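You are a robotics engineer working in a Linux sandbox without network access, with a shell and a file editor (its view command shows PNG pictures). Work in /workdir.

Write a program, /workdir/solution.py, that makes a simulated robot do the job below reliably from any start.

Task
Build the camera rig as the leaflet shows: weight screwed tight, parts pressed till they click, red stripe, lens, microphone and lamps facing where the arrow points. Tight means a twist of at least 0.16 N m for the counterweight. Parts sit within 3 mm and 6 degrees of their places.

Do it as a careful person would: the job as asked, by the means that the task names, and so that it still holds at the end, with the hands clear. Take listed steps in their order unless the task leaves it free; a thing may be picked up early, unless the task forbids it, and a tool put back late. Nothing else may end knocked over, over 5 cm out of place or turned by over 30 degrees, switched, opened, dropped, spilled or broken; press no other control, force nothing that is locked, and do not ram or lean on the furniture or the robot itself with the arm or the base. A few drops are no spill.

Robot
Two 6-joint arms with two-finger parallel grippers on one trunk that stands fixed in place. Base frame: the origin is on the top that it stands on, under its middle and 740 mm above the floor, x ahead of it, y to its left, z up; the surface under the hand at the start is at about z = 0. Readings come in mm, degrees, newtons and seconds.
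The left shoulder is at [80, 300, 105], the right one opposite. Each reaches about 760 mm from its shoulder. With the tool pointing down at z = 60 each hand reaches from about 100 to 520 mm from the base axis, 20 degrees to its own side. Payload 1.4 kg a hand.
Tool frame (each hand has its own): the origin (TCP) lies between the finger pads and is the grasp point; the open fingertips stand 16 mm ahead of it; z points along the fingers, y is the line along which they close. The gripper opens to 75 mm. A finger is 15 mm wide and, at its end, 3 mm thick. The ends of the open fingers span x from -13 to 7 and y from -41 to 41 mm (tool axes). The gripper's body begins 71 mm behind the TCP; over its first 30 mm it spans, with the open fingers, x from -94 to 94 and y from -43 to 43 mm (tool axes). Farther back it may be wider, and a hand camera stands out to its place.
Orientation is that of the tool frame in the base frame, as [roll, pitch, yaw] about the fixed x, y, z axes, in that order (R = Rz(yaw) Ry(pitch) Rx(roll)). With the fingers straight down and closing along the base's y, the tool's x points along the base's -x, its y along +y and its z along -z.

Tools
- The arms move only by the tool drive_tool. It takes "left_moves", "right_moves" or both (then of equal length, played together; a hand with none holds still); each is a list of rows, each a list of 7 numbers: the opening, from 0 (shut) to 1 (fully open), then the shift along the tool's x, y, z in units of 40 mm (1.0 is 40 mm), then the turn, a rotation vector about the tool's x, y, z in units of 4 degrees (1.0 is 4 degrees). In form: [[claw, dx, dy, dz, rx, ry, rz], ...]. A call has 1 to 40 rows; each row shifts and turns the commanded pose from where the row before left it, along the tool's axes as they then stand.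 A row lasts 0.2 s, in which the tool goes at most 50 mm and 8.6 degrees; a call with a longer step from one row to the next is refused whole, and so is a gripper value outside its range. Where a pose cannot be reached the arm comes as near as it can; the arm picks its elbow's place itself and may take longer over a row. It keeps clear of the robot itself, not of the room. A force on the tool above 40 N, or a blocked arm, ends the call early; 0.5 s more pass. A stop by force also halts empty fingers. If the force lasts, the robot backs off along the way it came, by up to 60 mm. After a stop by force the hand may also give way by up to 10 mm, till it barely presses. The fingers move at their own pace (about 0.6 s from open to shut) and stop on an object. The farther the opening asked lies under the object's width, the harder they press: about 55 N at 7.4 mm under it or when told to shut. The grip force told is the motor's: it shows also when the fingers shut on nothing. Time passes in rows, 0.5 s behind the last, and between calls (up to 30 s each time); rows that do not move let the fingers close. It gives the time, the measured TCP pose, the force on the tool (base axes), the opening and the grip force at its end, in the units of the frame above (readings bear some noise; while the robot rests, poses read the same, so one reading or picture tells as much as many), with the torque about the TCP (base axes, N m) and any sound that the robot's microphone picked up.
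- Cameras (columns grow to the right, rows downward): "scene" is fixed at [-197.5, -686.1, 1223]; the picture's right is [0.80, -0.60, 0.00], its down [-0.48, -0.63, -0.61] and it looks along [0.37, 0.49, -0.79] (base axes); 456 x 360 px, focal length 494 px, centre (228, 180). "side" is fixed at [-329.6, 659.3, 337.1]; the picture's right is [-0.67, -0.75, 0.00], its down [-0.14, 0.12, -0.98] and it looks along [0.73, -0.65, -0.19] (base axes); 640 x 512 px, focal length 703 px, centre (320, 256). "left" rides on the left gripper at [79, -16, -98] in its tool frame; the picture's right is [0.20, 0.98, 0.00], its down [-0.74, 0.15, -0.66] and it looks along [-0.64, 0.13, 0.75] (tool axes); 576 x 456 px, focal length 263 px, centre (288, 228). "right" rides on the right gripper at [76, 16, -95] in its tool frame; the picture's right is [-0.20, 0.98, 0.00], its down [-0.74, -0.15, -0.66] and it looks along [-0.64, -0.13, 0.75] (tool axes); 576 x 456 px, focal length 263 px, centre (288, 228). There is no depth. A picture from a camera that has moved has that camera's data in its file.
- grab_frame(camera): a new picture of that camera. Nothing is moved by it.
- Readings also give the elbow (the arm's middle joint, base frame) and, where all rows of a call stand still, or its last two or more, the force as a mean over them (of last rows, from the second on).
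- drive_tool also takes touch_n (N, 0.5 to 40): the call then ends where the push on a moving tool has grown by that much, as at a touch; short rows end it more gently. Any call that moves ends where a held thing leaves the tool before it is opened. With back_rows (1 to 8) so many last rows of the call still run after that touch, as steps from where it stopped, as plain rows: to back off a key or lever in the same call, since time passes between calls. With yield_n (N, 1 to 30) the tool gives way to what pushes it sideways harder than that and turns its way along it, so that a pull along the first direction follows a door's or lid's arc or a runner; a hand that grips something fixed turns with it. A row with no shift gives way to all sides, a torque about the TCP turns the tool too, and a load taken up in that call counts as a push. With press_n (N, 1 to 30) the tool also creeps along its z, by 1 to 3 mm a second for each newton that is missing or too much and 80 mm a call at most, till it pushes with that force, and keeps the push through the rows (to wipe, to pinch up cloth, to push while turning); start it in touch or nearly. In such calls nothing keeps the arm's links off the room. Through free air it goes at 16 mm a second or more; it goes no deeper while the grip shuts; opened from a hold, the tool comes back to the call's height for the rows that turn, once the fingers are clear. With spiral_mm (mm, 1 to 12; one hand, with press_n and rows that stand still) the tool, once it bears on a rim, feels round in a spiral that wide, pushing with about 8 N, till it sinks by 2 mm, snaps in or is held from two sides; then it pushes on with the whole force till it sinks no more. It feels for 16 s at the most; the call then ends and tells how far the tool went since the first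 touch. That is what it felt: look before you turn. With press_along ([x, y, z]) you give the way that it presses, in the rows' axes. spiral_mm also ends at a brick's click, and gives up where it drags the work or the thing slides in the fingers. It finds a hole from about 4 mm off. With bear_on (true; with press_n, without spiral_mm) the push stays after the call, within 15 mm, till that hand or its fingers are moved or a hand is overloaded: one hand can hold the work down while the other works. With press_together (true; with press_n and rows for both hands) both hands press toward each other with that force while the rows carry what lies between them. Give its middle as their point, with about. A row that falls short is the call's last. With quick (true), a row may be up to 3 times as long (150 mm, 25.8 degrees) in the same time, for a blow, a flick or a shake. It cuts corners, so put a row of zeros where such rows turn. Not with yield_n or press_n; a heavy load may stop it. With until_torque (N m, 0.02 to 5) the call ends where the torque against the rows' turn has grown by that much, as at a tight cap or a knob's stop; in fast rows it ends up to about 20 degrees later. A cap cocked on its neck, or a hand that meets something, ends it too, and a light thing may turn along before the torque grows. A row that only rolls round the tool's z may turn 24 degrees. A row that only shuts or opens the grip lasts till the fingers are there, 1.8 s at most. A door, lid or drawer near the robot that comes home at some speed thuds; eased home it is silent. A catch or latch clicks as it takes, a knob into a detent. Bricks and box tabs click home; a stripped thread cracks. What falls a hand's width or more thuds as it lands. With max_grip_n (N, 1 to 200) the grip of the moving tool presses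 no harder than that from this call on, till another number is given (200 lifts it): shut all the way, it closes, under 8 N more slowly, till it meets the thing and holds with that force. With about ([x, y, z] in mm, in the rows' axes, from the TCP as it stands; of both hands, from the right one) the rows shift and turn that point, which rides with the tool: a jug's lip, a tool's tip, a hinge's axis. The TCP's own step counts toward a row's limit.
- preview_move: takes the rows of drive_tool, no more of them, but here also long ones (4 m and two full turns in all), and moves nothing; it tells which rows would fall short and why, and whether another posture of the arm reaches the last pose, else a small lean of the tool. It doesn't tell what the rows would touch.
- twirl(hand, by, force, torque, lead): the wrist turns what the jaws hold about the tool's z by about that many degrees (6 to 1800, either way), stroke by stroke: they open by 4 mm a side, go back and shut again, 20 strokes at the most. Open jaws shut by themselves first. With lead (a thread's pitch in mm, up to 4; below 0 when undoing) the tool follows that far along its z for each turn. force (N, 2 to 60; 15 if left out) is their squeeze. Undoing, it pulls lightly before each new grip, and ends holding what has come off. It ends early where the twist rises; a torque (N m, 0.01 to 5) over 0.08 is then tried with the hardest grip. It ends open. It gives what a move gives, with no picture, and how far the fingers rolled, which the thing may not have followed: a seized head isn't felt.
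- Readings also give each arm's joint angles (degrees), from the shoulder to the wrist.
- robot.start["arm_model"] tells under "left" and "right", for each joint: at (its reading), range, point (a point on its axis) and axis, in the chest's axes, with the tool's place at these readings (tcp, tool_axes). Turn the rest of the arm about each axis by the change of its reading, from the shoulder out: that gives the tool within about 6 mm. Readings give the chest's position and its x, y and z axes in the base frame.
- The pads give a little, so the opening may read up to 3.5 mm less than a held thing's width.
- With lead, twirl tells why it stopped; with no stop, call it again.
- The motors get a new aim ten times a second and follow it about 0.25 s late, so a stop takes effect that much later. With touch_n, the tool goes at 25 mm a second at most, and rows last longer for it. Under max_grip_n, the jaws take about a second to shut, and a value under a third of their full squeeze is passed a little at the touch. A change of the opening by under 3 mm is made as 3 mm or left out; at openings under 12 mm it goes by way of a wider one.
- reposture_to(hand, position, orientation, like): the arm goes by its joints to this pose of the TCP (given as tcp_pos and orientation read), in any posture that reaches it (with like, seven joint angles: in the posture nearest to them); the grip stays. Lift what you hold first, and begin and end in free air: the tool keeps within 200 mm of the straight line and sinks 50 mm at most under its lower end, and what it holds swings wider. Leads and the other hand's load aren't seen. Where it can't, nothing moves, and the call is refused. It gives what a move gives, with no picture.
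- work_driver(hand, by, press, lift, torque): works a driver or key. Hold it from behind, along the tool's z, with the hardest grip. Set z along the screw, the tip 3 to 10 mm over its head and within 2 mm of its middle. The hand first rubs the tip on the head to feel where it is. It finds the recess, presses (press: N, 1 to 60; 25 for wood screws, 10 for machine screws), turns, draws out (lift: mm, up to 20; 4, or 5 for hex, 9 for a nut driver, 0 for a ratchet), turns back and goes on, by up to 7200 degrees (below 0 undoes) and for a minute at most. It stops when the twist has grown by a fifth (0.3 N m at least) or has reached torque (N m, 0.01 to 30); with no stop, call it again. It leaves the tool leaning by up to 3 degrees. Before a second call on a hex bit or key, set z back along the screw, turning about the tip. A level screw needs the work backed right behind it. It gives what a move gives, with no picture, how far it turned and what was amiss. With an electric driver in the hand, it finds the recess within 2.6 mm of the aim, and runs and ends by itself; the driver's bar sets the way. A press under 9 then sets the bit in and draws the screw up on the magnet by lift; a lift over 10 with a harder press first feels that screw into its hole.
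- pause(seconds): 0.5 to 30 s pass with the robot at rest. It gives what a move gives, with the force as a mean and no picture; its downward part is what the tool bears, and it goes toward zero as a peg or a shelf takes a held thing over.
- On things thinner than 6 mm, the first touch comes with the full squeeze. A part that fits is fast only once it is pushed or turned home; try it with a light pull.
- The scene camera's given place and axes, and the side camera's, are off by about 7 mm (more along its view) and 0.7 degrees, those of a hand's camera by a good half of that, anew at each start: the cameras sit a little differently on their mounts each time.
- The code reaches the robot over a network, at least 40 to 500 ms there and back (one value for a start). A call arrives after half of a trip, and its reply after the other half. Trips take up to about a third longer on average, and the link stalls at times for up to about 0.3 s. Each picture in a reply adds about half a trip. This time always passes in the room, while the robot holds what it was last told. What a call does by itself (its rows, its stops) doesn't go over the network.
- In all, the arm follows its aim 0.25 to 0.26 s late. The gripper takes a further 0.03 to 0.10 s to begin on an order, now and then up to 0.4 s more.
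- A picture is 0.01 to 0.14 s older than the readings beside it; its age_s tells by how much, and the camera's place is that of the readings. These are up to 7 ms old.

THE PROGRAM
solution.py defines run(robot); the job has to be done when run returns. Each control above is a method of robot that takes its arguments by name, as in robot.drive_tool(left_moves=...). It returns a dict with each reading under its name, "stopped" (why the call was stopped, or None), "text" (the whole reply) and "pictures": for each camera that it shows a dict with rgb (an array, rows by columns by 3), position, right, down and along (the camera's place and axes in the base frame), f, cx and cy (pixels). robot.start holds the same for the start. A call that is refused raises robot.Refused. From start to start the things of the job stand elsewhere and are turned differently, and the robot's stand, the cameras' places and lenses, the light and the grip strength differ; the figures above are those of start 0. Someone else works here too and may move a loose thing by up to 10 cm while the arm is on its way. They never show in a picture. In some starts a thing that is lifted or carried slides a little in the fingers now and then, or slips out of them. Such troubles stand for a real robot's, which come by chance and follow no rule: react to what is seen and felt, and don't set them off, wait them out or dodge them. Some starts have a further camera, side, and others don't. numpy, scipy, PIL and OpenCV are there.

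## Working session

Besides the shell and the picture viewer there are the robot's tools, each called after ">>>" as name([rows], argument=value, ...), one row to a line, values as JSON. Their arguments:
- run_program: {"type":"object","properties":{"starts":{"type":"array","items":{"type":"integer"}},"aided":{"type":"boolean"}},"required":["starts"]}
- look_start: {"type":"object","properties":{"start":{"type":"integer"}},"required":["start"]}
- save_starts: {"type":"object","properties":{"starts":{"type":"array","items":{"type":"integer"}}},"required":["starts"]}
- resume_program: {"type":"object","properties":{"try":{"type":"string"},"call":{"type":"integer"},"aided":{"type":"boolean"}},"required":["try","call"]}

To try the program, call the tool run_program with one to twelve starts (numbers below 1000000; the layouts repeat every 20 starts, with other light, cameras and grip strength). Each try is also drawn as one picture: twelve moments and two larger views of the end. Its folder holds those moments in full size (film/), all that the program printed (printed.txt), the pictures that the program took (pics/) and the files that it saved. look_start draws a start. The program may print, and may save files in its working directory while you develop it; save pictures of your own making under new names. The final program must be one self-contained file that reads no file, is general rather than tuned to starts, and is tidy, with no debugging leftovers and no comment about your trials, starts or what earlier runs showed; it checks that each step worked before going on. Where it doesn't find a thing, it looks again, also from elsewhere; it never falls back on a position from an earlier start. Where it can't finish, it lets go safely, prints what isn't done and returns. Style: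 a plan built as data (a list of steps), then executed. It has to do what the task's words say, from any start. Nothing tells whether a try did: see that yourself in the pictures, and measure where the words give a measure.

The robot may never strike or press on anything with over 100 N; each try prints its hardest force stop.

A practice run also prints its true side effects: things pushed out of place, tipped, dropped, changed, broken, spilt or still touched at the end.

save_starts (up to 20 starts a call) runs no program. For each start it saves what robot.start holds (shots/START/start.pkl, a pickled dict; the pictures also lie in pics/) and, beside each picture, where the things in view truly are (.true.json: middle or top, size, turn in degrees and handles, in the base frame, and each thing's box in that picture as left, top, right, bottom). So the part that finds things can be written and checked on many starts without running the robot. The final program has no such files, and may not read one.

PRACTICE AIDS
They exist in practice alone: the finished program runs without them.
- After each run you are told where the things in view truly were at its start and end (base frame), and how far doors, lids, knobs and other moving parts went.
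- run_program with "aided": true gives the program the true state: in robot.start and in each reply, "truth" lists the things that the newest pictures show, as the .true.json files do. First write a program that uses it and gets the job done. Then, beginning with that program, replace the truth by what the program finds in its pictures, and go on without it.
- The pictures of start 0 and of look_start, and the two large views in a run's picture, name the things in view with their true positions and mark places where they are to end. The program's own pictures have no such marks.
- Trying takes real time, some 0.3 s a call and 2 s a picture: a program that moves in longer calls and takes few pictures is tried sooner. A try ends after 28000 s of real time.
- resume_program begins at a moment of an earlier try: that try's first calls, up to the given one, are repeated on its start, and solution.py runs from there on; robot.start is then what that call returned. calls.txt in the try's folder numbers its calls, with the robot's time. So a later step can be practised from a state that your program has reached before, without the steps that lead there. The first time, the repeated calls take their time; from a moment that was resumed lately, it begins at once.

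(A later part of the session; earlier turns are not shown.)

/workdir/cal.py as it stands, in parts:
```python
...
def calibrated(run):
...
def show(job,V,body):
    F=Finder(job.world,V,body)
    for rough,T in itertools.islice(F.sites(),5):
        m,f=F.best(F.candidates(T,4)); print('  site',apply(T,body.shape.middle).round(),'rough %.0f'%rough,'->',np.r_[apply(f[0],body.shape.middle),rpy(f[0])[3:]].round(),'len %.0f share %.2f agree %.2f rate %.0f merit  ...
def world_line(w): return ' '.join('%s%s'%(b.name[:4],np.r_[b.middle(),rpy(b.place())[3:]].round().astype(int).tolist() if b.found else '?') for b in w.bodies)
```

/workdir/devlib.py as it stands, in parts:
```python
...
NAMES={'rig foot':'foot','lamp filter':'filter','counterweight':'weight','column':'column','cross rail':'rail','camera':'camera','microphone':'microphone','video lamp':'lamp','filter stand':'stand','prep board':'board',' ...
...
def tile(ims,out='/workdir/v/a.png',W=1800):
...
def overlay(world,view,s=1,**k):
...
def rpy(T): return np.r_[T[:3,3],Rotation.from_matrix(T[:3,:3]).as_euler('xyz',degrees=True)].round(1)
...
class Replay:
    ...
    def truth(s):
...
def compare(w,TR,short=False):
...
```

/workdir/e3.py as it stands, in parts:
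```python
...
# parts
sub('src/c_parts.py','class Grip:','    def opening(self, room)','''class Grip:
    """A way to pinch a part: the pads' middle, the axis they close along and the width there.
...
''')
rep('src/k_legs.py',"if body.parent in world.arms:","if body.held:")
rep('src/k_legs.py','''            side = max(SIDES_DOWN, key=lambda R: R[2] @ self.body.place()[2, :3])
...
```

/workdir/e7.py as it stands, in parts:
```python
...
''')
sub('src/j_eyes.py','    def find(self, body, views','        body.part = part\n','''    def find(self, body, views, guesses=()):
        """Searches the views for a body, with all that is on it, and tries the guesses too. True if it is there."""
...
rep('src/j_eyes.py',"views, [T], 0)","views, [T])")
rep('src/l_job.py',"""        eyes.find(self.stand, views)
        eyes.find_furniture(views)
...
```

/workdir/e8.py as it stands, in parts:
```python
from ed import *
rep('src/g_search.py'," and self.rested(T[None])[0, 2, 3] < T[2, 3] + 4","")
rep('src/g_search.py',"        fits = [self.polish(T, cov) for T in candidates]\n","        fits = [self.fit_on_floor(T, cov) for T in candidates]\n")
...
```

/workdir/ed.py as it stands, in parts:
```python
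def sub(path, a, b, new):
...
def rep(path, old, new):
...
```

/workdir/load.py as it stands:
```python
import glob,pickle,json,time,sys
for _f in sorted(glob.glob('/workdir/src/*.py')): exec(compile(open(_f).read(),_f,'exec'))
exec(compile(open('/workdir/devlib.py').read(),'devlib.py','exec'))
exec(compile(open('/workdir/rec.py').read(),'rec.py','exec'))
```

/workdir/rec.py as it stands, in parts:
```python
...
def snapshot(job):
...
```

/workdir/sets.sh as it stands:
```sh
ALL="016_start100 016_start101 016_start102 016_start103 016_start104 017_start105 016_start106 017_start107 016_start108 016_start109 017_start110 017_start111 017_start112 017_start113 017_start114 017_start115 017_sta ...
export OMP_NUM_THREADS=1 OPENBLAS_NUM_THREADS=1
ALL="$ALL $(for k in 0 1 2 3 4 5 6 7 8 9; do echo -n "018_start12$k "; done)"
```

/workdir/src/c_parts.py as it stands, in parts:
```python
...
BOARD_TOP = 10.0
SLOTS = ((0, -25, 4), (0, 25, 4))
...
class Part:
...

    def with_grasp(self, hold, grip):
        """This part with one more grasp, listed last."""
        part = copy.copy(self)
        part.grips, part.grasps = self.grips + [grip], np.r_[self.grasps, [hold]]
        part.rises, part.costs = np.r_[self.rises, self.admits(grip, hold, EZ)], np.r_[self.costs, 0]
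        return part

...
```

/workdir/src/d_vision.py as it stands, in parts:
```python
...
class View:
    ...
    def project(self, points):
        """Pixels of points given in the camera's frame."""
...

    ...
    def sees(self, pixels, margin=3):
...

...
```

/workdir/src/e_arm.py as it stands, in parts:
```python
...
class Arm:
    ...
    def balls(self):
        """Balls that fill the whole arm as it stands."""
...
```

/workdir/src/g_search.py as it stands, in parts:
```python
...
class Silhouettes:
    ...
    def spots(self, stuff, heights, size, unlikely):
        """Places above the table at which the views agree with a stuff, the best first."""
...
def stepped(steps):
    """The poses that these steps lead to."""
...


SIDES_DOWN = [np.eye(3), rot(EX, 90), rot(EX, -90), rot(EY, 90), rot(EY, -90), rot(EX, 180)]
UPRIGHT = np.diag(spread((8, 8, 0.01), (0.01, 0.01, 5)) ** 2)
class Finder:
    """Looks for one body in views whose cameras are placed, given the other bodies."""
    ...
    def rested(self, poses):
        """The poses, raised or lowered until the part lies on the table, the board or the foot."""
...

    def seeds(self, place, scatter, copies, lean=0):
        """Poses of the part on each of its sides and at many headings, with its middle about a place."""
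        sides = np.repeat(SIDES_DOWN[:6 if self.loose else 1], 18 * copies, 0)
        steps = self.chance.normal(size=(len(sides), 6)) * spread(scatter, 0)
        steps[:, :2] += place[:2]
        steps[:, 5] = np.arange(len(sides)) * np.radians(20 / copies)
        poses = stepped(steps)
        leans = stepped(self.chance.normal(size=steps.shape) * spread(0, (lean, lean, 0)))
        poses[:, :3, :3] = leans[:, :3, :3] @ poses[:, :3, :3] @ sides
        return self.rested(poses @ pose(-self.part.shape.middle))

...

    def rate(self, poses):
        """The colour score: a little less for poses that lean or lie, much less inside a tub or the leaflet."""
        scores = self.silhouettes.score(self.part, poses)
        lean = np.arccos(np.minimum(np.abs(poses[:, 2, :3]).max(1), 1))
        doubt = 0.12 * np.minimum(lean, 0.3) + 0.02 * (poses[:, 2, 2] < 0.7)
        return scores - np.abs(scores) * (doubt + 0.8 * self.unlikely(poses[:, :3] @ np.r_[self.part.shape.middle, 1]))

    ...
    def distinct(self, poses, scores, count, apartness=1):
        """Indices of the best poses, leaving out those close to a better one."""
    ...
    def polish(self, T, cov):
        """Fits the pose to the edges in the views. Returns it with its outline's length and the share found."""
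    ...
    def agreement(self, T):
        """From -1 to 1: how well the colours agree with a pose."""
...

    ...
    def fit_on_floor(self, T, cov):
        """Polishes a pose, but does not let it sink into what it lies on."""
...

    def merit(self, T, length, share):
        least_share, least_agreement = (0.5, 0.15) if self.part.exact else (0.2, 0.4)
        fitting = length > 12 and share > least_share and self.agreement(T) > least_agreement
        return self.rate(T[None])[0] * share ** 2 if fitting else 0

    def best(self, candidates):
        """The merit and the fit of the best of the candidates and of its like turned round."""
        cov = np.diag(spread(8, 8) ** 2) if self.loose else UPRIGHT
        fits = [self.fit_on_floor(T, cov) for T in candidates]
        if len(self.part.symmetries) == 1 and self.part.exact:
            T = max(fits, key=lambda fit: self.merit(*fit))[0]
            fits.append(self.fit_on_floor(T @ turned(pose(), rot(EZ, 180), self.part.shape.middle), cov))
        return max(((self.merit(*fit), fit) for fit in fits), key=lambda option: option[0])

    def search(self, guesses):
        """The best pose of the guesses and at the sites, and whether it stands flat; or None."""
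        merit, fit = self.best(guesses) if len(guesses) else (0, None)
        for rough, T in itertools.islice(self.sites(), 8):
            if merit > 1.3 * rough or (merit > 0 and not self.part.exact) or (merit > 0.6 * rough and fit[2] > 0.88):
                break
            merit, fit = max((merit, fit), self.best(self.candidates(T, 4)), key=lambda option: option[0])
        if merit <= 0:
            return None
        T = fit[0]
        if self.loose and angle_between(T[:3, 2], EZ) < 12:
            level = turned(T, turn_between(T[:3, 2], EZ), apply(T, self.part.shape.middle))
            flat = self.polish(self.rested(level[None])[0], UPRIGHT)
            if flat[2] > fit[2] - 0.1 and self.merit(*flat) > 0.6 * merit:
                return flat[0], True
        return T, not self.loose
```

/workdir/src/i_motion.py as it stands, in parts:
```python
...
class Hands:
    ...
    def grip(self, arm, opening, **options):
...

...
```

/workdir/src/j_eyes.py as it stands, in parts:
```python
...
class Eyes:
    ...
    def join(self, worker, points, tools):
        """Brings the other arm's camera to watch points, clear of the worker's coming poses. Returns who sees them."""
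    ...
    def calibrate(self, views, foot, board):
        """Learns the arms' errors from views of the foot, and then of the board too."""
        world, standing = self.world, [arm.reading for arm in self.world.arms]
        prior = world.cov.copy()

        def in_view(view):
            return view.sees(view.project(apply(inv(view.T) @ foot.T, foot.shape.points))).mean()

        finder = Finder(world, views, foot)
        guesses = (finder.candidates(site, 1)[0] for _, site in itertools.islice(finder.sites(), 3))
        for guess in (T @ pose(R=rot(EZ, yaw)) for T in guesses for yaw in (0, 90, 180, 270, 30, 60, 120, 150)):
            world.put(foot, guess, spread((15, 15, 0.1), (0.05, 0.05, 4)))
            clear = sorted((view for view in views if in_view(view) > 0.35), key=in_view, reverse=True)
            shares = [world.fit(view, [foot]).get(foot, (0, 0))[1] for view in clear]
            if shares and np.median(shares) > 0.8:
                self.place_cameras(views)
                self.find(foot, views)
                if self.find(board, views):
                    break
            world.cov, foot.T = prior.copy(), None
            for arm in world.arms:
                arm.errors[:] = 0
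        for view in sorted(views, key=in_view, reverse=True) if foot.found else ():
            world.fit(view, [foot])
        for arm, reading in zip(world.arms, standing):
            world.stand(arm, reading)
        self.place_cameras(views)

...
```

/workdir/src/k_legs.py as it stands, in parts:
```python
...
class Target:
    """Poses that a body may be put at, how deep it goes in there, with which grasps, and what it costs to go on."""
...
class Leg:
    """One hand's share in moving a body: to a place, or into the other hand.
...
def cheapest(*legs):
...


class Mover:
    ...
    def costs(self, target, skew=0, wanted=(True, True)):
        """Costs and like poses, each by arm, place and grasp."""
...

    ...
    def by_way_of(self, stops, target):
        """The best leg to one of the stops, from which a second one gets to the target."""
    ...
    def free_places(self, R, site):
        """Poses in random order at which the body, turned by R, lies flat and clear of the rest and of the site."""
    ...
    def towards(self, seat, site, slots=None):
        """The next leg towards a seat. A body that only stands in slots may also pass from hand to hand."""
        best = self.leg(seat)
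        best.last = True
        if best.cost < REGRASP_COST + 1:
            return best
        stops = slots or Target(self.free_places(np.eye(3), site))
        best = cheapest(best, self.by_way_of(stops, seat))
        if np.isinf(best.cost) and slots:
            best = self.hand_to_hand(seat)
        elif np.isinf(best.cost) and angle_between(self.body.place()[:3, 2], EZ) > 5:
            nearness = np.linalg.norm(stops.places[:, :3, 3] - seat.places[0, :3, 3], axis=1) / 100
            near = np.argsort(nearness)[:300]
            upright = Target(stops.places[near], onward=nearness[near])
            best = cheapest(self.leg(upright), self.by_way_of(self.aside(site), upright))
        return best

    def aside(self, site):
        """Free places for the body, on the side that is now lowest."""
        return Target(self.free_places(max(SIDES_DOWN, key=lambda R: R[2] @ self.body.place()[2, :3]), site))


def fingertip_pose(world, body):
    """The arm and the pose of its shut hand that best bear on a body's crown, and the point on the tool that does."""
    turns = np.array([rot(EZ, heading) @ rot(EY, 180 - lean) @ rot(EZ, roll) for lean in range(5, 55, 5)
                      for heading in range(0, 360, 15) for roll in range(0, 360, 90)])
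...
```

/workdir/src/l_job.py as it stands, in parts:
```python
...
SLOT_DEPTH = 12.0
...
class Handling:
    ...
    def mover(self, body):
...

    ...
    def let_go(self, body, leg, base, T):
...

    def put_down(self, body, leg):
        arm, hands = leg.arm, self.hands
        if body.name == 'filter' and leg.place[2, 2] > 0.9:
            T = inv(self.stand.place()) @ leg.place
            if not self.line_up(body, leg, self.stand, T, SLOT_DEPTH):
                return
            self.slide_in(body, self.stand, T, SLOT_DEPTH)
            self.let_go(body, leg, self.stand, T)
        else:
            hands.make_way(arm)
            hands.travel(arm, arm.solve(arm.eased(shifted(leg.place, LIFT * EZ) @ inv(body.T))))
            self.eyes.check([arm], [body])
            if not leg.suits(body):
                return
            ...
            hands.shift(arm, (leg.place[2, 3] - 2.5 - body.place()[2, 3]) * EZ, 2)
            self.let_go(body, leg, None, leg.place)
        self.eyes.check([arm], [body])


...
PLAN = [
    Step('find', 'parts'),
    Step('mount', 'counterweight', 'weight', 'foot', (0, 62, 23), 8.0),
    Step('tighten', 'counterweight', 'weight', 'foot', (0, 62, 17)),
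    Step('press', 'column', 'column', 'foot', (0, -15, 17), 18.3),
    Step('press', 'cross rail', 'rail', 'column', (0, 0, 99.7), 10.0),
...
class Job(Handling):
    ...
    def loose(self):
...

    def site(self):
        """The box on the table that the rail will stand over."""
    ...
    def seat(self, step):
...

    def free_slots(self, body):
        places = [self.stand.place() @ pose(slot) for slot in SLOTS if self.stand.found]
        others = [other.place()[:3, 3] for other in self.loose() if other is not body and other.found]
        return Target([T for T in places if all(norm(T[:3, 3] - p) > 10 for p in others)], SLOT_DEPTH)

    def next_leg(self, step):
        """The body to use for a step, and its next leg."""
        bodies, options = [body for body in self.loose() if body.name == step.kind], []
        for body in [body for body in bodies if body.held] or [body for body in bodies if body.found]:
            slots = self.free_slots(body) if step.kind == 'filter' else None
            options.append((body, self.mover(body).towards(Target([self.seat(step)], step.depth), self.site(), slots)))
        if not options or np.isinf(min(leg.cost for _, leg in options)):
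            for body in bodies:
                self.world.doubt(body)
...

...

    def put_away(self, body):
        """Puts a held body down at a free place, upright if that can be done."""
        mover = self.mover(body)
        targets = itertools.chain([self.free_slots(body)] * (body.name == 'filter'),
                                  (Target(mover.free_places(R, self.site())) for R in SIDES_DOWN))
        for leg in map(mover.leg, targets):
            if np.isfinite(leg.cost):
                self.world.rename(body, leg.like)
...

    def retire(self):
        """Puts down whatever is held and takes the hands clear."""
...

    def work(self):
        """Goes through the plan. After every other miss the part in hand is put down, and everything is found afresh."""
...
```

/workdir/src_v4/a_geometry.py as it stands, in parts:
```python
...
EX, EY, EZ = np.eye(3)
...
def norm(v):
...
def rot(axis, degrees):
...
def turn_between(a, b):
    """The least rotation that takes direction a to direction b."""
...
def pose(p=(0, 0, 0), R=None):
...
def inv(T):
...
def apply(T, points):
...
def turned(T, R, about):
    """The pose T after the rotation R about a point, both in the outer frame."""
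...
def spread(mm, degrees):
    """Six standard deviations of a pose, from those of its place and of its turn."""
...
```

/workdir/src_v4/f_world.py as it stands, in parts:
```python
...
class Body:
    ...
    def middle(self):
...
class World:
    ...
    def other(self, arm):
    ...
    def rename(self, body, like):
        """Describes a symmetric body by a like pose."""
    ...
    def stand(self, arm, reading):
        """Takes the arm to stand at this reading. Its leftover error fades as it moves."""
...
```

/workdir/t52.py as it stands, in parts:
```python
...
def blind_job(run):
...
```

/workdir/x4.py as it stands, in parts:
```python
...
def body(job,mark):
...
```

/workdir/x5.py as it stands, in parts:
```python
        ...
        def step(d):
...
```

```bash
cd /workdir; . ./sets.sh; cat t36.py; cat > t53.py <<'E'
from cal import *
cv2.setNumThreads(1)
run,kind=sys.argv[1:3]; nth=int(sys.argv[3]) if len(sys.argv)>3 else 0
job,V,r=calibrated(run); w=job.world; E=job.eyes; E.rounds=1; E.look_round=lambda: V; E.calibrate=lambda *a:None
print([(t['centre'],t['yaw'],t['tilt']) for t in r.truth() if NAMES[t['name']]==kind])
find=E.find; n=[0]
def f(body,views,g=()):
    if body.name==kind:
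        if n[0]==nth:
            show(job,V,body); find(body,views,g); print(world_line(w)); 
            t=min([t for t in r.truth() if NAMES[t['name']]==kind],key=lambda t:-norm(body.middle()-t['centre']) if body.found else 0)
            ims=[]
            for c in ([body.middle()] if body.found else [])+[np.array(t['centre'],float)]:
                vs=sorted([v for v in V if v.sees(v.project(apply(inv(v.T),c)[None]))[0]],key=lambda v:norm(v.T[:3,3]-c))[:4]
                for v in vs:
                    p=v.project(apply(inv(v.T),c)[None])[0]; x,y=576-p[0],456-p[1]
                    ims.append(overlay(w,v,2.5,box=(max(x-70,0),max(y-60,0),x+70,y+60)))
            tile(ims,W=1420); sys.exit()
        n[0]+=1
    return find(body,views,g)
E.find=f; job.find(PLAN[0])
E
python t53.py 016_start103 camera; cat o3.txt
```

```text
"""diagnose: run kind  (world = the run's checkpoint after find)"""
from cal import *
def after_find(run):
    job,V,r=calibrated(run); d=pickle.load(open(f'v/found_{run}.pkl','rb')); restore(job,d); job.eyes.place_cameras(V); return job,V,r
if __name__=='__main__':
  for run,kind in zip(sys.argv[1::2],sys.argv[2::2]):
    job,V,r=after_find(run); w=job.world; print(run,kind)
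    b=[b for b in w.bodies if b.name==kind][-1]; b.T=None
    F=Finder(w,V,b)
    for t in r.truth():
        if NAMES[t['name']]==kind:
            T=truth_pose(t,job.parts); f=F.fit_on_floor(T,np.diag(spread(8,8)**2))
            print(' truth',t['centre'],t['yaw'],t['tilt'],'rate %.0f agree %.2f'%(F.rate(T[None])[0],F.agreement(T)),'->',rpy(f[0]),'len %.0f share %.2f agree %.2f rate %.0f'%(f[1],f[2],F.agreement(f[0]),F.rate(f[0][None])[0]))
    show(job,V,b)
[([217.0, 178.0, 47.0], 18.0, 0)]
  site [210. 198.  49.] rough 22435 -> [210. 198.  53. -84.   2.  -2.] len 489 share 0.24 agree 0.34 rate 17511 merit 0
  site [ 519. -305.   50.] rough 11003 -> [ 529. -322.   38.  174.    9.   66.] len 414 share 0.32 agree 0.30 rate 11291 merit 0
  site [ 580. -365.   39.] rough 10738 -> [ 563. -353.   45.  -88.   -8.  -89.] len 332 share 0.29 agree 0.36 rate 11617 merit 0
  site [ 557. -314.   37.] rough 9195 -> [ 538. -306.   59.  -83.  -69.  -97.] len 377 share 0.33 agree 0.35 rate 12581 merit 0
  site [ 588. -408.   43.] rough 2860 -> [ 578. -363.   54.  -87.  -22. -126.] len 328 share 0.25 agree 0.26 rate 7288 merit 0
foot[326, -52, 27, 0, 0, -84] boar[353, -70, 5, 0, 0, -90] stan[298, -361, 18, 0, 0, 90] filt[323, -361, 49, 0, 0, 90] filt[273, -361, 49, 0, 0, 90] leaf[612, 165, 133, 0, 0, -91] laun[652, -222, 36, 0, 0, -90] towe[434, 477, 31, 0, 0, 90] napk[439, -656, 31, 0, 0, 90] colu[268, 70, 65, 0, 0, -180] rail[454, 121, 24, 0, 0, -91] came[584, 71, 47, 20, 0, 140]
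016_start100 26 
016_start101 28 
016_start102 28 
016_start103 38 came![366, -106, 0, 121, 20]
016_start104 25 
017_start105 36 lamp![-350, -7, -4, 122, 167]
016_start106 33 leaflet:MISSING weig![1, -2, -1, 0, 140]
017_start107 31 leaflet:MISSING
016_start108 39 leaflet:MISSING weig![288, 469, -2, 0, 93]
016_start109 29 
```

View /workdir/v/a.png

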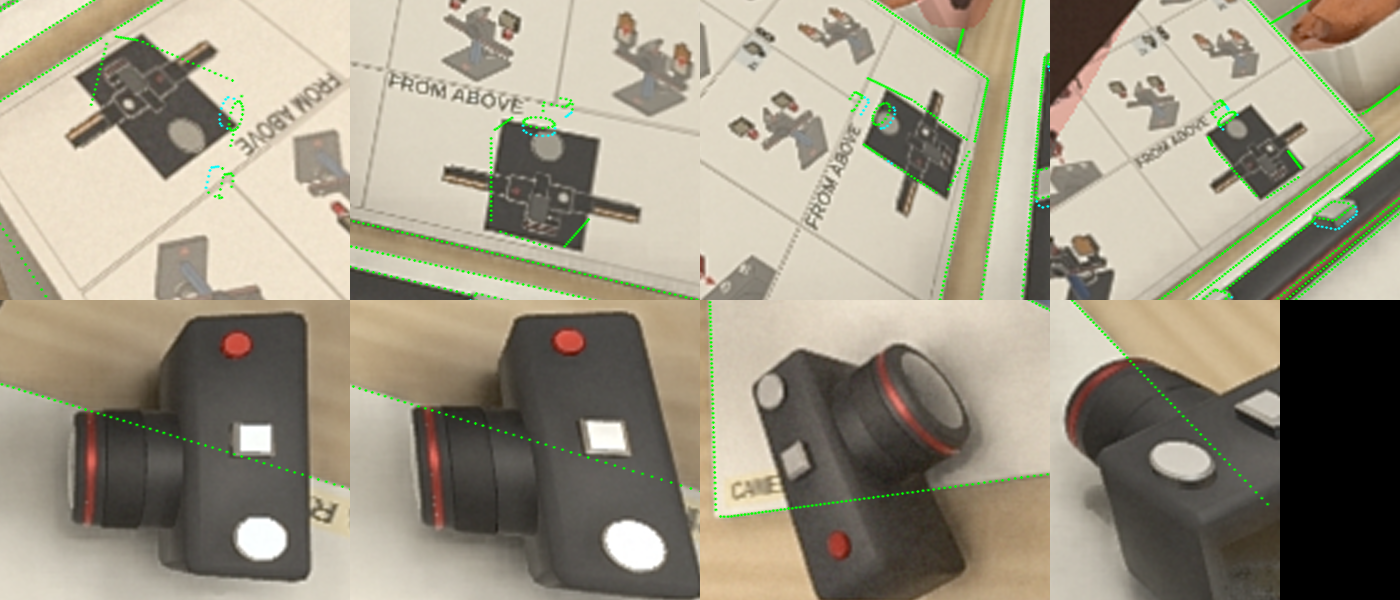

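```bash
cd /workdir; . ./sets.sh; python t36.py 016_start103 camera 016_start106 leaflet; cat src/d_vision.py | sed -n 1,95p
```

```text
016_start103 camera
 truth [217.0, 178.0, 47.0] 18.0 0 rate 39187 agree 0.77 -> [211.1 196.8   8.9  -0.5  -0.2  18.4] len 642 share 0.92 agree 0.76 rate 38920
  site [210. 177.  47.] rough 25517 -> [217. 179.  46.  -0.  -0.  18.] len 642 share 0.92 agree 0.76 rate 38920 merit 32948
  site [633. -51.  48.] rough 3595 -> [658. -56.  54. 151.  51. 126.] len 99 share 0.14 agree 0.32 rate 3291 merit 0
  site [293. 719.  33.] rough 1130 -> [284. 713.  39. 170. -16. 168.] len 215 share 0.12 agree 0.03 rate 411 merit 0
  site [565.  46.  40.] rough 684 -> [595.  49.  55.  -1.  29.  -3.] len 130 share 0.37 agree -0.06 rate -1047 merit 0
  site [ 478. -579.   36.] rough 605 -> [ 462. -600.   40. -167.    4.   84.] len 160 share 0.68 agree 0.32 rate 837 merit 388
016_start106 leaflet
 truth [632.0, 304.0, 133.0] -89.0 0 rate 1950 agree 0.01 -> [533.8 303.9   6.2  -0.8  -0.3 -89.5] len 934 share 0.92 agree 0.50 rate 199713
  site [586. 301. 132.] rough 182523 -> [616. 303. 133.   0.  -0. -90.] len 929 share 0.73 agree 0.39 rate 153864 merit 0
  site [560. 217. 133.] rough 121296 -> [616. 303. 133.   0.  -0. -90.] len 929 share 0.74 agree 0.39 rate 153818 merit 0
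  site [583. 369. 133.] rough 118417 -> [616. 303. 133.   0.  -0. -90.] len 929 share 0.74 agree 0.39 rate 153816 merit 0
  site [593. 448. 133.] rough 114630 -> [616. 303. 133.   0.  -0. -90.] len 929 share 0.73 agree 0.39 rate 153769 merit 0
  site [515. 347. 132.] rough 106301 -> [ 549.  332.  133.    0.    0. -113.] len 654 share 0.29 agree 0.25 rate 88026 merit 0


# ---------------------------------------------------------------- edges in pictures


def ramp(value, zero, one):
    """Runs from -1 through 0 at zero to +1 at one."""
    return np.clip((value - zero) / (one - zero), -1, 1)


def likeness(image):
    """For each stuff and pixel, from -25 (unlike) up: how much the pixel speaks for that stuff."""
    pixels = image[::4, ::4].reshape(-1, 3)
    pale = pixels[pixels[:, 2] >= np.percentile(pixels[:, 2], 88)]
    r, g, b = np.moveaxis(image / np.median(pale, 0).astype(np.float32), 2, 0)
    high, low = np.maximum(np.maximum(r, g), b), np.minimum(np.minimum(r, g), b)
    hue = (high - low) / (high + 0.1)
    grey = ramp(hue, 0.24, 0.16)
    dark = np.minimum(ramp(high, 0.47, 0.32), np.maximum(grey, ramp(high, 0.25, 0.15)))
    red = np.minimum(ramp((r - g) / (r + 0.1), 0.18, 0.33), ramp((g - b) / (r + 0.1), 0.16, 0.1))
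    warmth, yellow = (r - b) / (r + 0.1), ramp((g - b) / (r + 0.1), 0.08, 0.14)
    orange = np.minimum(ramp(warmth, 0.41, 0.48), yellow)
    brown = np.minimum(np.minimum(ramp(warmth, 0.32, 0.38), ramp(warmth, 0.6, 0.5)), yellow)
    white = np.minimum(ramp(high, 0.62, 0.75), ramp(hue, 0.17, 0.11))
    cloth = np.where((r > g) & (g > b), ramp(hue, 0.44, 0.52), ramp(hue, 0.14, 0.24))
    maps = {'white': white, 'black': dark, 'mirror': 0.3 * dark, 'red': 4 * cv2.dilate(np.maximum(red, -0.3), np.ones((3, 3))),
            'blue': ramp((b - r) / (b + 0.1), 0.15, 0.3), 'orange': orange, 'brown': brown,
            'foam': np.minimum(ramp(high, 0.62, 0.52), grey), 'panel': -0.15 - 0.45 * dark,
            'steel': 0.4 * grey - 0.2 * dark - 0.2, 'plastic': np.maximum(np.minimum(ramp(hue, 0.22, 0.15), ramp(high, 0.22, 0.3)), cloth),
            'cloth': cloth, 'print': np.where(high > 0.62, white, 0.3 * grey - 0.3)}
    return np.array([25 * maps.get(name, 0 * r) for name in STUFF]).astype(np.int8)


class View:
    """A picture with the estimated pose of its camera."""

    def __init__(self, picture):
        self.rgb = np.asarray(picture['rgb'], np.uint8)
        self.image = cv2.GaussianBlur(self.rgb.astype(np.float32), (0, 0), 0.7)
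        self.f = float(picture['f'])
        self.centre = np.array([picture['cx'], picture['cy']]) - 0.5
        axes = np.array([picture['right'], picture['down'], picture['along']], float).T
        self.T = pose(picture['position'], Rotation.from_matrix(axes).as_matrix())
        self.blind = np.zeros(self.rgb.shape[:2], bool)
        self.likeness = likeness(self.image)
        self.arm = self.reading = self.opening = self.robot = None

    def hide(self, pieces, balls, margin):
        """Marks as blind what convex pieces and balls cover, both given in the camera's frame."""
        h, w = self.blind.shape
        rays = unit(self.rays(np.mgrid[1.5:w:4, 1.5:h:4].T))
        along = rays @ balls[:, :3].T
        covered = (along > 0) & ((balls[:, :3] ** 2).sum(1) - along ** 2 < (balls[:, 3] + 6) ** 2)
        mask = cv2.resize(covered.any(2).astype(np.uint8), (w, h), interpolation=cv2.INTER_NEAREST)
        for piece in pieces:
            cv2.fillConvexPoly(mask, cv2.convexHull(self.project(piece).round().astype(np.int32)), 1)
        self.blind = cv2.dilate(mask, cv2.getStructuringElement(cv2.MORPH_ELLIPSE, (2 * margin + 1,) * 2)) > 0

    def project(self, points):
        """Pixels of points given in the camera's frame."""
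        return points[..., :2] / np.maximum(points[..., 2:], 1e-3) * self.f + self.centre

    def rays(self, pixels):
        return np.concatenate([(pixels - self.centre) / self.f, np.ones_like(pixels[..., :1])], -1)

    def sees(self, pixels, margin=3):
        h, w = self.blind.shape
        x, y = pixels[..., 0], pixels[..., 1]
        inside = (x > margin) & (x < w - 1 - margin) & (y > margin) & (y < h - 1 - margin)
        return inside & ~self.blind[np.clip(y, 0, h - 1).astype(int), np.clip(x, 0, w - 1).astype(int)]

    def sample(self, pixels, image=None):
        grid = pixels.astype(np.float32).reshape(len(pixels), -1, 2)
        values = cv2.remap(self.image if image is None else image, grid, None, cv2.INTER_LINEAR,
                           borderMode=cv2.BORDER_REPLICATE)
        return values.reshape(*pixels.shape[:-1], -1)


def cast(rays, scene, skip=None):
    """Depth and stuff first met by each ray; scene lists (shape, pose in the camera's frame).

    skip is (index in scene, solid for each ray): the solid that this ray passes through."""
    depth, stuff = np.full(len(rays), np.inf), np.zeros(len(rays), int)
    directions = unit(rays)
    for k, (shape, T) in enumerate(scene):
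        middle = apply(T, shape.middle)
        along = directions @ middle
        near = np.flatnonzero((middle @ middle - along ** 2 < shape.radius ** 2) & (along > -shape.radius))
        if not len(near):
            continue
        t = shape.entries(inv(T)[:3, 3], rays[near] @ T[:3, :3])
        if skip and skip[0] == k:
            own = np.flatnonzero(skip[1][near] >= 0)
            t[own, skip[1][near][own]] = np.inf
        first, t = t.argmin(1), t.min(1)
```

```bash
cd /workdir; . ./sets.sh; cat o3.txt | tail -n +11; pkill -f t26.py; python - <<'E'
from ed import *
f='src/g_search.py'
sub(f,"    def seeds(self","    def rate(self",'''    def seeds(self, place, sides, copies, lean=0):
        """Poses of the part on these of its sides and at many headings, with its middle about a place."""
        sides = np.repeat(sides, 18 * copies, 0)
        steps = self.chance.normal(size=(len(sides), 6)) * spread(2 + 0.1 * self.part.shape.radius, 0)
        steps[:, :2] += place[:2]
        steps[:, 5] = np.arange(len(sides)) * np.radians(20 / copies)
        poses = stepped(steps)
        leans = stepped(self.chance.normal(size=steps.shape) * spread(0, (lean, lean, 0)))
        poses[:, :3, :3] = leans[:, :3, :3] @ poses[:, :3, :3] @ sides
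        return self.rested(poses @ pose(-self.part.shape.middle))

    def evolve(self, poses, scales, parents, brood, tilting):
        """Betters the poses by random steps of these scales, from ever fewer parents. Returns them with their scores."""
        shape, chance, scores = self.part.shape, self.chance, self.rate(poses)
        for scale, keep in zip(scales, np.geomspace(*parents, len(scales)).round()):
            chosen = self.distinct(poses, scores, keep)
            poses, scores = poses[chosen], scores[chosen]
            children = np.repeat(poses, brood // keep, 0)
            steps = scale * chance.normal(size=(len(children), 6)) * chance.uniform(0.3, 1.2, (len(children), 1))
            steps *= spread(5 + 0.12 * (shape.high - shape.low), (18, 18, min(18, 1000 / shape.radius)))
            steps[:, 3:5] *= chance.random((len(children), 1)) < 0.4 * tilting
            steps[:, 3:] *= chance.random((len(children), 1)) < 0.7
            children = children @ pose(shape.middle)
            children[:, :3, 3] += (children[:, :3, :3] @ steps[:, :3, None])[:, :, 0]
            children[:, :3, :3] = stepped(steps)[:, :3, :3] @ children[:, :3, :3]
            children = self.rested(children @ pose(-shape.middle))
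            poses, scores = np.r_[poses, children], np.r_[scores, self.rate(children)]
        return poses, scores

    def sites(self):
        """Places at which the colours speak for the part, the best first, each with its rough score."""
        shape, found, sides = self.part.shape, [], SIDES_DOWN[:6 if self.loose else 1]
        size = np.clip(0.5 * shape.radius, 22, 60)
        heights = np.linspace(6, BOARD_TOP + 0.8 * shape.high[2], 4)
        for spot in itertools.islice(self.silhouettes.spots(self.part.skin.main, heights, size, self.unlikely), 32):
            poses, scores = self.evolve(self.seeds(spot, sides, 1), (1, 0.8, 0.6, 0.4), (5, 2), 40, self.loose)
            found.append((scores.max(), poses[scores.argmax()]))
        places = []
        for score, T in sorted(found, key=lambda site: -site[0]):
            middle = apply(T, shape.middle)
            if score > 0 and all(norm((middle - place)[:2]) > size for place in places):
                places.append(middle)
                yield score, T

    def upright(self, T, count):
        """The distinct upright poses about the place of T that explain the colours best."""
        seeds = self.seeds(apply(T, self.part.shape.middle), SIDES_DOWN[:1], 20)
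        poses, scores = self.evolve(seeds, np.geomspace(1, 0.12, 9), (12, 2 * count), 120, False)
        return poses[self.distinct(poses, scores, count, 2)]

    def toppled(self, T, count):
        """The same for poses in which the part may lie or lean."""
        place = apply(T, self.part.shape.middle)
        seeds = np.r_[[T], self.seeds(place, SIDES_DOWN[1:], 5), self.seeds(place, SIDES_DOWN, 7, 22)]
        poses, scores = self.evolve(seeds, np.geomspace(1, 0.12, 12), (30, 2 * count), 300, True)
        return poses[self.distinct(poses, scores, count, 2)]

''')
rep(f,"0.02 * (poses[:, 2, 2] < 0.7)","0.02 * (poses[:, 2, 2] < 0.7) + 0.15 * (poses[:, 2, 2] < -0.5)")
sub(f,"    def merit(self","        T = fit[0]\n        if self.loose and",'''    def merit(self, T, length, share):
        least_share, least_agreement = (0.5, 0.15) if self.part.exact else (0.2, 0.3)
        fitting = length > 12 and share > least_share and self.agreement(T) > least_agreement
        return self.rate(T[None])[0] * share ** 2 if fitting else 0

    def best(self, candidates):
        """The merit and the fit of the best of the candidates, and of that one turned round or moved a little."""
        cov = np.diag(spread(8, 8) ** 2) if self.loose else UPRIGHT
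        fits = [self.fit_on_floor(T, cov) for T in candidates]
        T = max(fits, key=lambda fit: self.merit(*fit) + fit[2])[0]
        if self.part.exact:
            axes = [EZ] * (len(self.part.symmetries) == 1) + [EX, EY] * int(T[2, 2] < 0.7)
            others = [turned(pose(), rot(axis, 180), self.part.shape.middle) for axis in axes]
        else:
            others = [pose(step * axis) for axis in (EX, EY) for step in (-16, 16)]
        fits += [self.fit_on_floor(T @ other, cov) for other in others]
        return max(((self.merit(*fit), fit) for fit in fits), key=lambda option: option[0])

    def search(self, guesses):
        """The best pose of the guesses and at the sites, and whether it stands flat; or None."""
        merit, fit = self.best(guesses) if len(guesses) else (0, None)
        sites = list(itertools.islice(self.sites(), 8))
        for rough, T in sites + sites[:3] * 2 * self.loose:
            if merit < 1.3 * rough and not (merit > 0 and not self.part.exact) and not (merit > 0.6 * rough and fit[2] > 0.88):
                candidates = [*self.upright(T, 2), *(self.toppled(T, 4) if self.loose else ())]
                merit, fit = max((merit, fit), self.best(candidates), key=lambda option: option[0])
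        if merit <= 0:
            return None
''')
rep('src/j_eyes.py',"finder.candidates(site, 1)[0]","finder.upright(site, 1)[0]")
rep('cal.py',"F.best(F.candidates(T,4))","F.best([*F.upright(T,2),*(F.toppled(T,4) if F.loose else ())])")
E
cat > t26.py <<'E'
from cal import *
cv2.setNumThreads(1)
_s=Finder.search; STAT=[]
def search(self,g):
    r=_s(self,g)
    if r: _,l,s=self.polish(r[0],np.diag(spread(.1,.1)**2)); STAT.append((self.body.name,l,s,self.agreement(r[0]),apply(r[0],self.part.shape.middle)))
    return r
Finder.search=search
for run in sys.argv[1:]:
    job,V,r=calibrated(run); w=job.world; E=job.eyes; t=time.time(); STAT.clear()
    E.rounds=1; E.look_round=lambda: V; E.calibrate=lambda *a:None; job.find(PLAN[0])
    pickle.dump(snapshot(job),open(f'v/found_{run}.pkl','wb')); pickle.dump(STAT,open(f'v/stat_{run}.pkl','wb'))
    print(run,'%.0f'%(time.time()-t),compare(w,r.truth(),True),'|',' '.join('%s:%.0f/%.2f/%.2f'%(n[:4],l,s,a) for n,l,s,a,_ in STAT if (s<.8 or a<.4) and ' ' not in n and n!='leaflet'),flush=True)
E
cat > both.sh <<'E'
# both.sh script out args...  (two processes)
s=$1; o=$2; shift 2; a=(); b=(); i=0; for x in "$@"; do if (( i++ % 2 )); then b+=($x); else a+=($x); fi; done
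python $s "${a[@]}" > $o.a 2>&1 & python $s "${b[@]}" > $o.b 2>&1; wait; cat $o.a $o.b | sort -t_ -k2 > $o; rm $o.a $o.b
E
timeout 570 bash both.sh t26.py o3.txt 016_start103 017_start105 016_start106 017_start107 016_start108 017_start110 017_start111 017_start112; cat o3.txt
```

```text
017_start110 38 weig![-1, -1, 0, 0, -6]
017_start111 32 napk![3, -13, 1, -2, 0]
016_start103 42  | 
017_start105 51  | weig:344/0.76/0.39
016_start106 63  | weig:320/0.79/0.37
017_start107 38  | 
016_start108 38  | weig:334/0.91/0.39
017_start110 59 weig![-1, -1, 0, 0, -5] | weig:360/0.73/0.33
017_start111 60 napk![3, -13, 1, -2, 0] | weig:312/0.56/0.34
017_start112 37  | 
```

```bash
cd /workdir; . ./sets.sh; R=$(for x in $ALL; do case $x in 016_start103|017_start105|016_start106|017_start107|016_start108|017_start110|017_start111|017_start112) ;; *) echo $x;; esac; done); (python t26.py $R > o2.txt 2>&1 &); timeout 575 python t52.py 016_start103 016_start106 017_start110 017_start112 017_start105 017_start107 016_start108 017_start111
```

```text
016_start103 259 clock 669 cpu 68  t  t t tP tpt tpt tptpt t tH 
016_start106 248 clock 663 cpu 46  t  t t tP t t tptpt t tHH 
017_start110 238 clock 632 cpu 30  t  t t tP tpt t tpt t tH 
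017_start112 238 clock 630 cpu 36  t  t t tP tpt t tpt t tH 
017_start105 211 clock 555 cpu 24  t  t t tP t t t t tH 
017_start107 226 clock 604 cpu 25  t  t t tP t t tpt t tH 
016_start108 230 clock 610 cpu 22  t  t t tP tpt t tpt t t 
017_start111 227 clock 591 cpu 27  t  t t tP tpt t t t tH 
```

```bash
cd /workdir; . ./sets.sh; SW=0.2 timeout 575 python t52.py 016_start103 016_start106 017_start110 017_start112 017_start105 017_start107 2>&1 | uniq -c; cat o2.txt
```

```text
      1 016_start103 298 clock 751 cpu 73  t~  t t~pt t~P tpt~ tpt tptpt~ t~p~pt~ tH 
      1 016_start106 285 clock 766 cpu 58  t~  t~ t~ tP t~ t tptpt~ t~p~pt~ tHH 
      1 017_start110 289 clock 770 cpu 44  t~  t t~pt t~ptP tpt~ t tpt t~~~pt~ tH 
      7 Setback: no way was found to bring the camera.
      1 Not done: press the camera.
      1 Not done: press the microphone.
      1 Not done: press the first lamp.
      1 Not done: press the second lamp.
      1 Not done: slide the first filter.
      1 Not done: slide the second filter.
      1 Not done: inspect the rig.
      1 017_start112 108 clock 302 cpu 28  t~  t t~pt t~      Ap
      3    OUT OF REACH left [ -4.  -4.  71. 101.  76.  72.]
      1 017_start105 265 clock 753 cpu 54  t~  t t~pt t~P t t~ t t tH~H~~HH~H 
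      7 Setback: no way was found to bring the camera.
      1 Not done: press the camera.
      1 Not done: press the microphone.
      1 Not done: press the first lamp.
      1 Not done: press the second lamp.
      1 Not done: slide the first filter.
      1 Not done: slide the second filter.
      1 Not done: inspect the rig.
      1 017_start107 109 clock 312 cpu 33  t~  t t~pt t~      Ap
016_start100 39  | rail:805/0.80/0.54
016_start101 42 napk![5, -19, 1, 0, 0] | 
016_start102 40  | 
016_start104 41  | 
016_start109 38  | 
017_start113 35  | 
017_start114 39  | 
017_start115 41  | 
017_start116 49  | 
017_start117 44  | stan:684/0.78/0.60 colu:482/0.76/0.55
017_start118 40 lamp![1, -5, -2, 0, 0] | 
017_start119 36  | 
007_start0 50  | rail:786/0.74/0.48
```

```bash
cd /workdir; . ./sets.sh; cat > t54.py <<'E'
from t52 import *
run=sys.argv[1]; job,f=blind_job(run)
nl=job.next_leg
def g(step):
    try: return nl(step)
    except Setback:
        b=[b for b in job.loose() if b.held][0]; m=job.mover(b); print(b.name,b.parent.name,rpy(b.place()),'hold',rpy(inv(b.T)),'z',inv(b.T)[:3,2], b.parent.grip.point)
        for R in SIDES_DOWN:
            t=Target(m.free_places(R,job.site())); c=m.costs(t,wanted=np.isfinite(m.takes[:,0]))[0]; print(len(t.places),np.isfinite(c).any(2).sum(1), t.places[np.isfinite(c).any((0,2))][:5,:3,3].round().tolist())
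        sys.exit()
job.next_leg=g; job.work()
E
SW=0.2 python t54.py 017_start112;  SW=0.2 python t54.py 017_start107
```

```text
camera right [212.  181.4  50.5  -0.  -21.9 -98.7] hold [-29.7  -0.   49.2 180.   66.9  -0. ] z [-0.92 -0.   -0.39] [-33.   0.  50.]
277 [0 0] []
309 [0 8] [[327.0, 271.0, 68.0], [357.0, 259.0, 68.0], [330.0, 240.0, 68.0], [317.0, 231.0, 68.0], [326.0, 273.0, 68.0]]
284 [0 0] []
449 [0 0] []
444 [ 0 39] [[451.0, 121.0, 60.0], [171.0, -141.0, 50.0], [404.0, -292.0, 60.0], [415.0, -338.0, 60.0], [169.0, -471.0, 50.0]]
277 [0 0] []
camera right [262.8 242.6  50.5  -0.  -21.9 -98.1] hold [-29.7  -0.   49.2 180.   66.9  -0. ] z [-0.92 -0.   -0.39] [-33.   0.  50.]
224 [0 0] []
259 [0 4] [[359.0, 360.0, 68.0], [310.0, 351.0, 68.0], [331.0, 337.0, 68.0], [289.0, 298.0, 68.0]]
216 [0 0] []
355 [0 0] []
386 [ 0 63] [[156.0, -464.0, 50.0], [168.0, -463.0, 50.0], [171.0, -141.0, 50.0], [176.0, -475.0, 50.0], [169.0, -471.0, 50.0]]
223 [0 0] []
```

```bash
cd /workdir; . ./sets.sh; python - <<'E'
from ed import *
f='src/k_legs.py'
rep(f,"""            best = cheapest(self.leg(upright), self.by_way_of(self.aside(site), upright))
        return best
""","""            best = cheapest(self.leg(upright), self.by_way_of(self.aside(site), upright))
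        return self.away(site, slots) if np.isinf(best.cost) and self.body.held else best

    def away(self, site, slots=None):
        \"\"\"A leg that gets the held body out of the hand: upright if that can be done, if need be a little askew.\"\"\"
        axis = self.part.grasps[-1][:3, 1]
        turns = [side @ rot(axis, sign * lean) for sides in (SIDES_DOWN[:1], SIDES_DOWN[1:])
                 for lean in range(0, 48, 8) for side in sides for sign in (1, -1)[:1 + bool(lean)]]
        targets = itertools.chain([slots] if slots else [], (Target(self.free_places(R, site)) for R in turns))
        return next((leg for leg in map(self.leg, targets) if np.isfinite(leg.cost)), Leg())
""")
rep('src/c_parts.py',"    def with_grasp(self","""    def settled(self, T):
        \"\"\"The pose in which the part comes to rest when it is let go at T, a little askew.\"\"\"
        points, up = apply(T, self.balls[:, :3]), max(np.r_[T[:3, :3].T, -T[:3, :3].T], key=lambda axis: axis[2])
        return turned(T, turn_between(up, EZ), points[points[:, 2].argmin()])

    def with_grasp(self""")
f='src/l_job.py'
rep(f,"self.let_go(body, leg, None, leg.place)","self.let_go(body, leg, None, body.part.settled(leg.place))")
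sub(f,"    def put_away(self","    def retire",'''    def put_away(self, body):
        leg = self.mover(body).away(self.site(), self.free_slots(body))
        if np.isfinite(leg.cost):
            self.world.rename(body, leg.like)
            self.put_down(body, leg)

''')
sub(f,"    def free_slots(self","    def next_leg",'''    def free_slots(self, body):
        """The empty slots of the stand, if the body is a filter."""
        places = [self.stand.place() @ pose(slot) for slot in SLOTS if self.stand.found]
        others = [other.place()[:3, 3] for other in self.loose() if other is not body and other.found]
        places = [T for T in places if all(norm(T[:3, 3] - p) > 10 for p in others)]
        return Target(places, SLOT_DEPTH) if body.name == 'filter' else None

''')
rep(f,"""            slots = self.free_slots(body) if step.kind == 'filter' else None
            options.append((body, self.mover(body).towards(Target([self.seat(step)], step.depth), self.site(), slots)))
""","""            seat = Target([self.seat(step)], step.depth)
            options.append((body, self.mover(body).towards(seat, self.site(), self.free_slots(body))))
""")
E
grep -n "def turn_between" -A8 src/a_geometry.py; cat o2.txt | tail -n +14;  SW=0.2 timeout 500 bash both.sh t52.py o1.txt 017_start112 017_start107 016_start109 017_start118 017_start114 017_start115 017_start116 017_start113; uniq -c o1.txt
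```

```text
48:def turn_between(a, b):
49-    """The least rotation that takes direction a to direction b."""
50-    axis = cross(unit(a), unit(b))
51-    return rot(axis, angle_between(a, b)) if norm(axis) > 1e-9 else np.eye(3)
52-
53-
54-def pose(p=(0, 0, 0), R=None):
55-    T = np.eye(4)
56-    T[:3, 3] = p
007_start3 47 napk![6, -16, 0, 0, 0] | 
      3    OUT OF REACH right [ 14.  -5.  70. 101. -44. 113.]
      6    OUT OF REACH right [ 15.  -4.  69. 102. -42. 111.]
      1    OUT OF REACH right [ 23.  -1.  65. 103. -31. 117.]
      3   self.eyes.check([arm], [body])
      1 Not done: inspect the rig.
      1 Not done: slide the first filter.
      1 Not done: slide the second filter.
      7 Setback: there is no clear way for the left arm.
      1 /workdir/src/l_job.py:188: UserWarning: Gimbal lock detected. Setting third angle to zero since it is not possible to uniquely determine all angles.
      1 /workdir/src/l_job.py:49: UserWarning: Gimbal lock detected. Setting third angle to zero since it is not possible to uniquely determine all angles.
      1 /workdir/src/l_job.py:77: UserWarning: Gimbal lock detected. Setting third angle to zero since it is not possible to uniquely determine all angles.
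      1 017_start107 252 clock 646 cpu 59  t~  t t~pt t~ptP t~ t tpt t t~H~H~ 
      1 016_start109 285 clock 771 cpu 111  t~  t t~pt t~P t t~ tptpt t~ t~H~H~HH 
      1 017_start112 290 clock 760 cpu 70  t~  t t~pt t~ptP tpt~ t tpt t~~~pt~ tH 
      1 017_start113 273 clock 746 cpu 58  t~  t t~pt t~ptP tpt~ t tpt t~p~~ t~H 
      1 017_start114 204 clock 592 cpu 165  t~  t~ tpt~ tP t~ t tpt tH H H H H H HAp~Ap~Ap~
      1 017_start115 272 clock 715 cpu 117  t~  t t~pt t~ptP t~ t tpt t t~H~H~HH~H 
      1 017_start116 243 clock 675 cpu 27  t~  t t~ t~ptP tpt~ t t t t~~~ 
      1 017_start118 249 clock 675 cpu 82  t~  t t~ t~ptP t~ tpt tpt t~p~~ t~ 
```

```bash
cd /workdir; . ./sets.sh; grep -n "first filter" -A28 v/plan_017_start114.txt | cut -c1-170 | head -60; cat o2.txt | tail -n +14
```

```text
272:STEP slide first filter #170
273- LEG take filter right grip 0 tilt 8 cost 11.9  #170
274-  #171 drive l 23  [228.92, 503.67, 232.1] F [0, 0, 0] o 36.537750244140625  
275-  #172 drive r 37  [271.7, -325.89, 134.54] F [0, 0, 0] o 25.940902709960938  
276-     CHECK filter moved [0.0, 0.0, 0.0, 0.0, 0.0, 0.0] est [273.5, -311.3, 49.0, 0.0, -0.0, 89.9]
277-  #173 drive r 3  [271.57, -320.88, 99.92] F [0, 0, 0] o 25.940902709960938  
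278-  #174 drive r 5  [271.5, -318.0, 80.14] F [0, 0, 0] o 25.940902709960938  
279-  #175 drive r 1 {'max_grip_n': 200} [271.5, -318.0, 80.14] F [0, 0, 0] o 3.6 M [0, 0, 0.5]  
280-  #176 drive r 4  [271.62, -318.09, 94.14] F [0, 0, 0] o 3.6  
281-  #177 drive r 3  [271.8, -318.25, 117.14] F [0, 0, 0] o 3.6  
282-     CHECK filter moved [0.0, 0.0, 0.0, 0.0, 0.0, 0.0] est [273.5, -311.3, 86.0, -0.0, -0.0, 89.9]
283- LEG hand_over filter right grip 0 tilt 8 cost 11.9  #177
284-  #178 drive r 20  [366.01, 3.07, 420.33] F [0, 0, 0] o 3.6  
285-SETBACK #178 Setback('there is no clear way for the left arm')
286-RECOVER #178 []
287-WORLD foot[269, -21, 27, 0, 0, -90] boar[304, -21, 5, 0, 0, 90] stan[249, -311, 18, 0, 0, -90] filt[224, -311, 49, 0, 0, -90] filt[389, 26, 400, -78, 25, 154] leaf[55
288:STEP slide first filter #178
289- LEG hand_over filter right grip 0 tilt 7 cost 11.1  #178
290-  #179 drive r 3  [366.01, 3.07, 420.32] F [0, 0, 0] o 3.6  
291-SETBACK #179 Setback('there is no clear way for the left arm')
292-RECOVER #179 []
293-WORLD foot[269, -21, 27, 0, 0, -90] boar[304, -21, 5, 0, 0, 90] stan[249, -311, 18, 0, 0, -90] filt[224, -311, 49, 0, 0, -90] filt[389, 26, 400, -78, 25, 154] leaf[55
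294:STEP slide first filter #179
295- LEG hand_over filter right grip 0 tilt 7 cost 11.1  #179
296-  #180 drive r 3  [366.0, 3.07, 420.33] F [0, 0, 0] o 3.6  
297-SETBACK #180 Setback('there is no clear way for the left arm')
298-RECOVER #180 []
299-WORLD foot[269, -21, 27, 0, 0, -90] boar[304, -21, 5, 0, 0, 90] stan[249, -311, 18, 0, 0, -90] filt[224, -311, 49, 0, 0, -90] filt[389, 26, 400, -78, 25, 154] leaf[55
300:STEP slide first filter #180
301- LEG hand_over filter right grip 0 tilt 7 cost 11.1  #180
302-  #181 drive r 3  [366.01, 3.08, 420.32] F [0, 0, 0] o 3.6  
303-SETBACK #181 Setback('there is no clear way for the left arm')
304-RECOVER #181 []
305-WORLD foot[269, -21, 27, 0, 0, -90] boar[304, -21, 5, 0, 0, 90] stan[249, -311, 18, 0, 0, -90] filt[224, -311, 49, 0, 0, -90] filt[389, 26, 400, -78, 25, 154] leaf[55
306:STEP slide first filter #181
307- LEG hand_over filter right grip 0 tilt 7 cost 11.1  #181
308-  #182 drive r 3  [366.0, 3.07, 420.33] F [0, 0, 0] o 3.6  
309-SETBACK #182 Setback('there is no clear way for the left arm')
310-RECOVER #182 []
311-WORLD foot[269, -21, 27, 0, 0, -90] boar[304, -21, 5, 0, 0, 90] stan[249, -311, 18, 0, 0, -90] filt[224, -311, 49, 0, 0, -90] filt[389, 26, 400, -78, 25, 154] leaf[55
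312:STEP slide first filter #182
313- LEG hand_over filter right grip 0 tilt 7 cost 11.1  #182
314-  #183 drive r 3  [366.01, 3.07, 420.33] F [0, 0, 0] o 3.6  
315-SETBACK #183 Setback('there is no clear way for the left arm')
316-RECOVER #183 []
317-WORLD foot[269, -21, 27, 0, 0, -90] boar[304, -21, 5, 0, 0, 90] stan[249, -311, 18, 0, 0, -90] filt[224, -311, 49, 0, 0, -90] filt[389, 26, 400, -78, 25, 154] leaf[55
318:STEP slide first filter #183
319- LEG hand_over filter right grip 0 tilt 7 cost 11.1  #183
320-  #184 drive r 3  [366.0, 3.08, 420.32] F [0, 0, 0] o 3.6  
321-SETBACK #184 Setback('there is no clear way for the left arm')
322- LEG put_away filter #184
323- LEG put_down filter right grip 0 tilt 7 cost 2.1  #184
324- LEG line_up filter right grip 0 tilt 7 cost 2.1  #184
325-  #185 drive r 20  [271.81, -318.25, 117.14] F [0, 0, 0] o 3.6  
326-  #186 drive l 40  [103.39, -199.36, 372.26] F [0, 0, 0] o 0.0  
327-  #187 drive l 11  [166.96, -180.46, 116.21] F [0, 0, 0] o 0.0  
328-   SWING filter
329-     CHECK stand moved [0.0, 0.0, 0.0, 0.0, 0.0, 0.0] est [248.5, -311.2, 18.1, -0.0, 0.0, -90.1]
330-     CHECK filter moved [-25.1, 0.0, 4.6, -0.0, 21.0, -0.0] est [273.5, -298.7, 88.3, 0.0, 21.0, -90.1]
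331-  #188 drive r 7  [272.49, -318.65, 160.35] F [0, 0, 0] o 3.6  
007_start3 47 napk![6, -16, 0, 0, 0] | 
008_start1 52  | 
015_start1 73  | 
015_start2 67  | 
018_start120 99  | rail:805/0.74/0.46
018_start121 69  | 
018_start122 53 napk![8, -17, 0, 1, 0] | 
```

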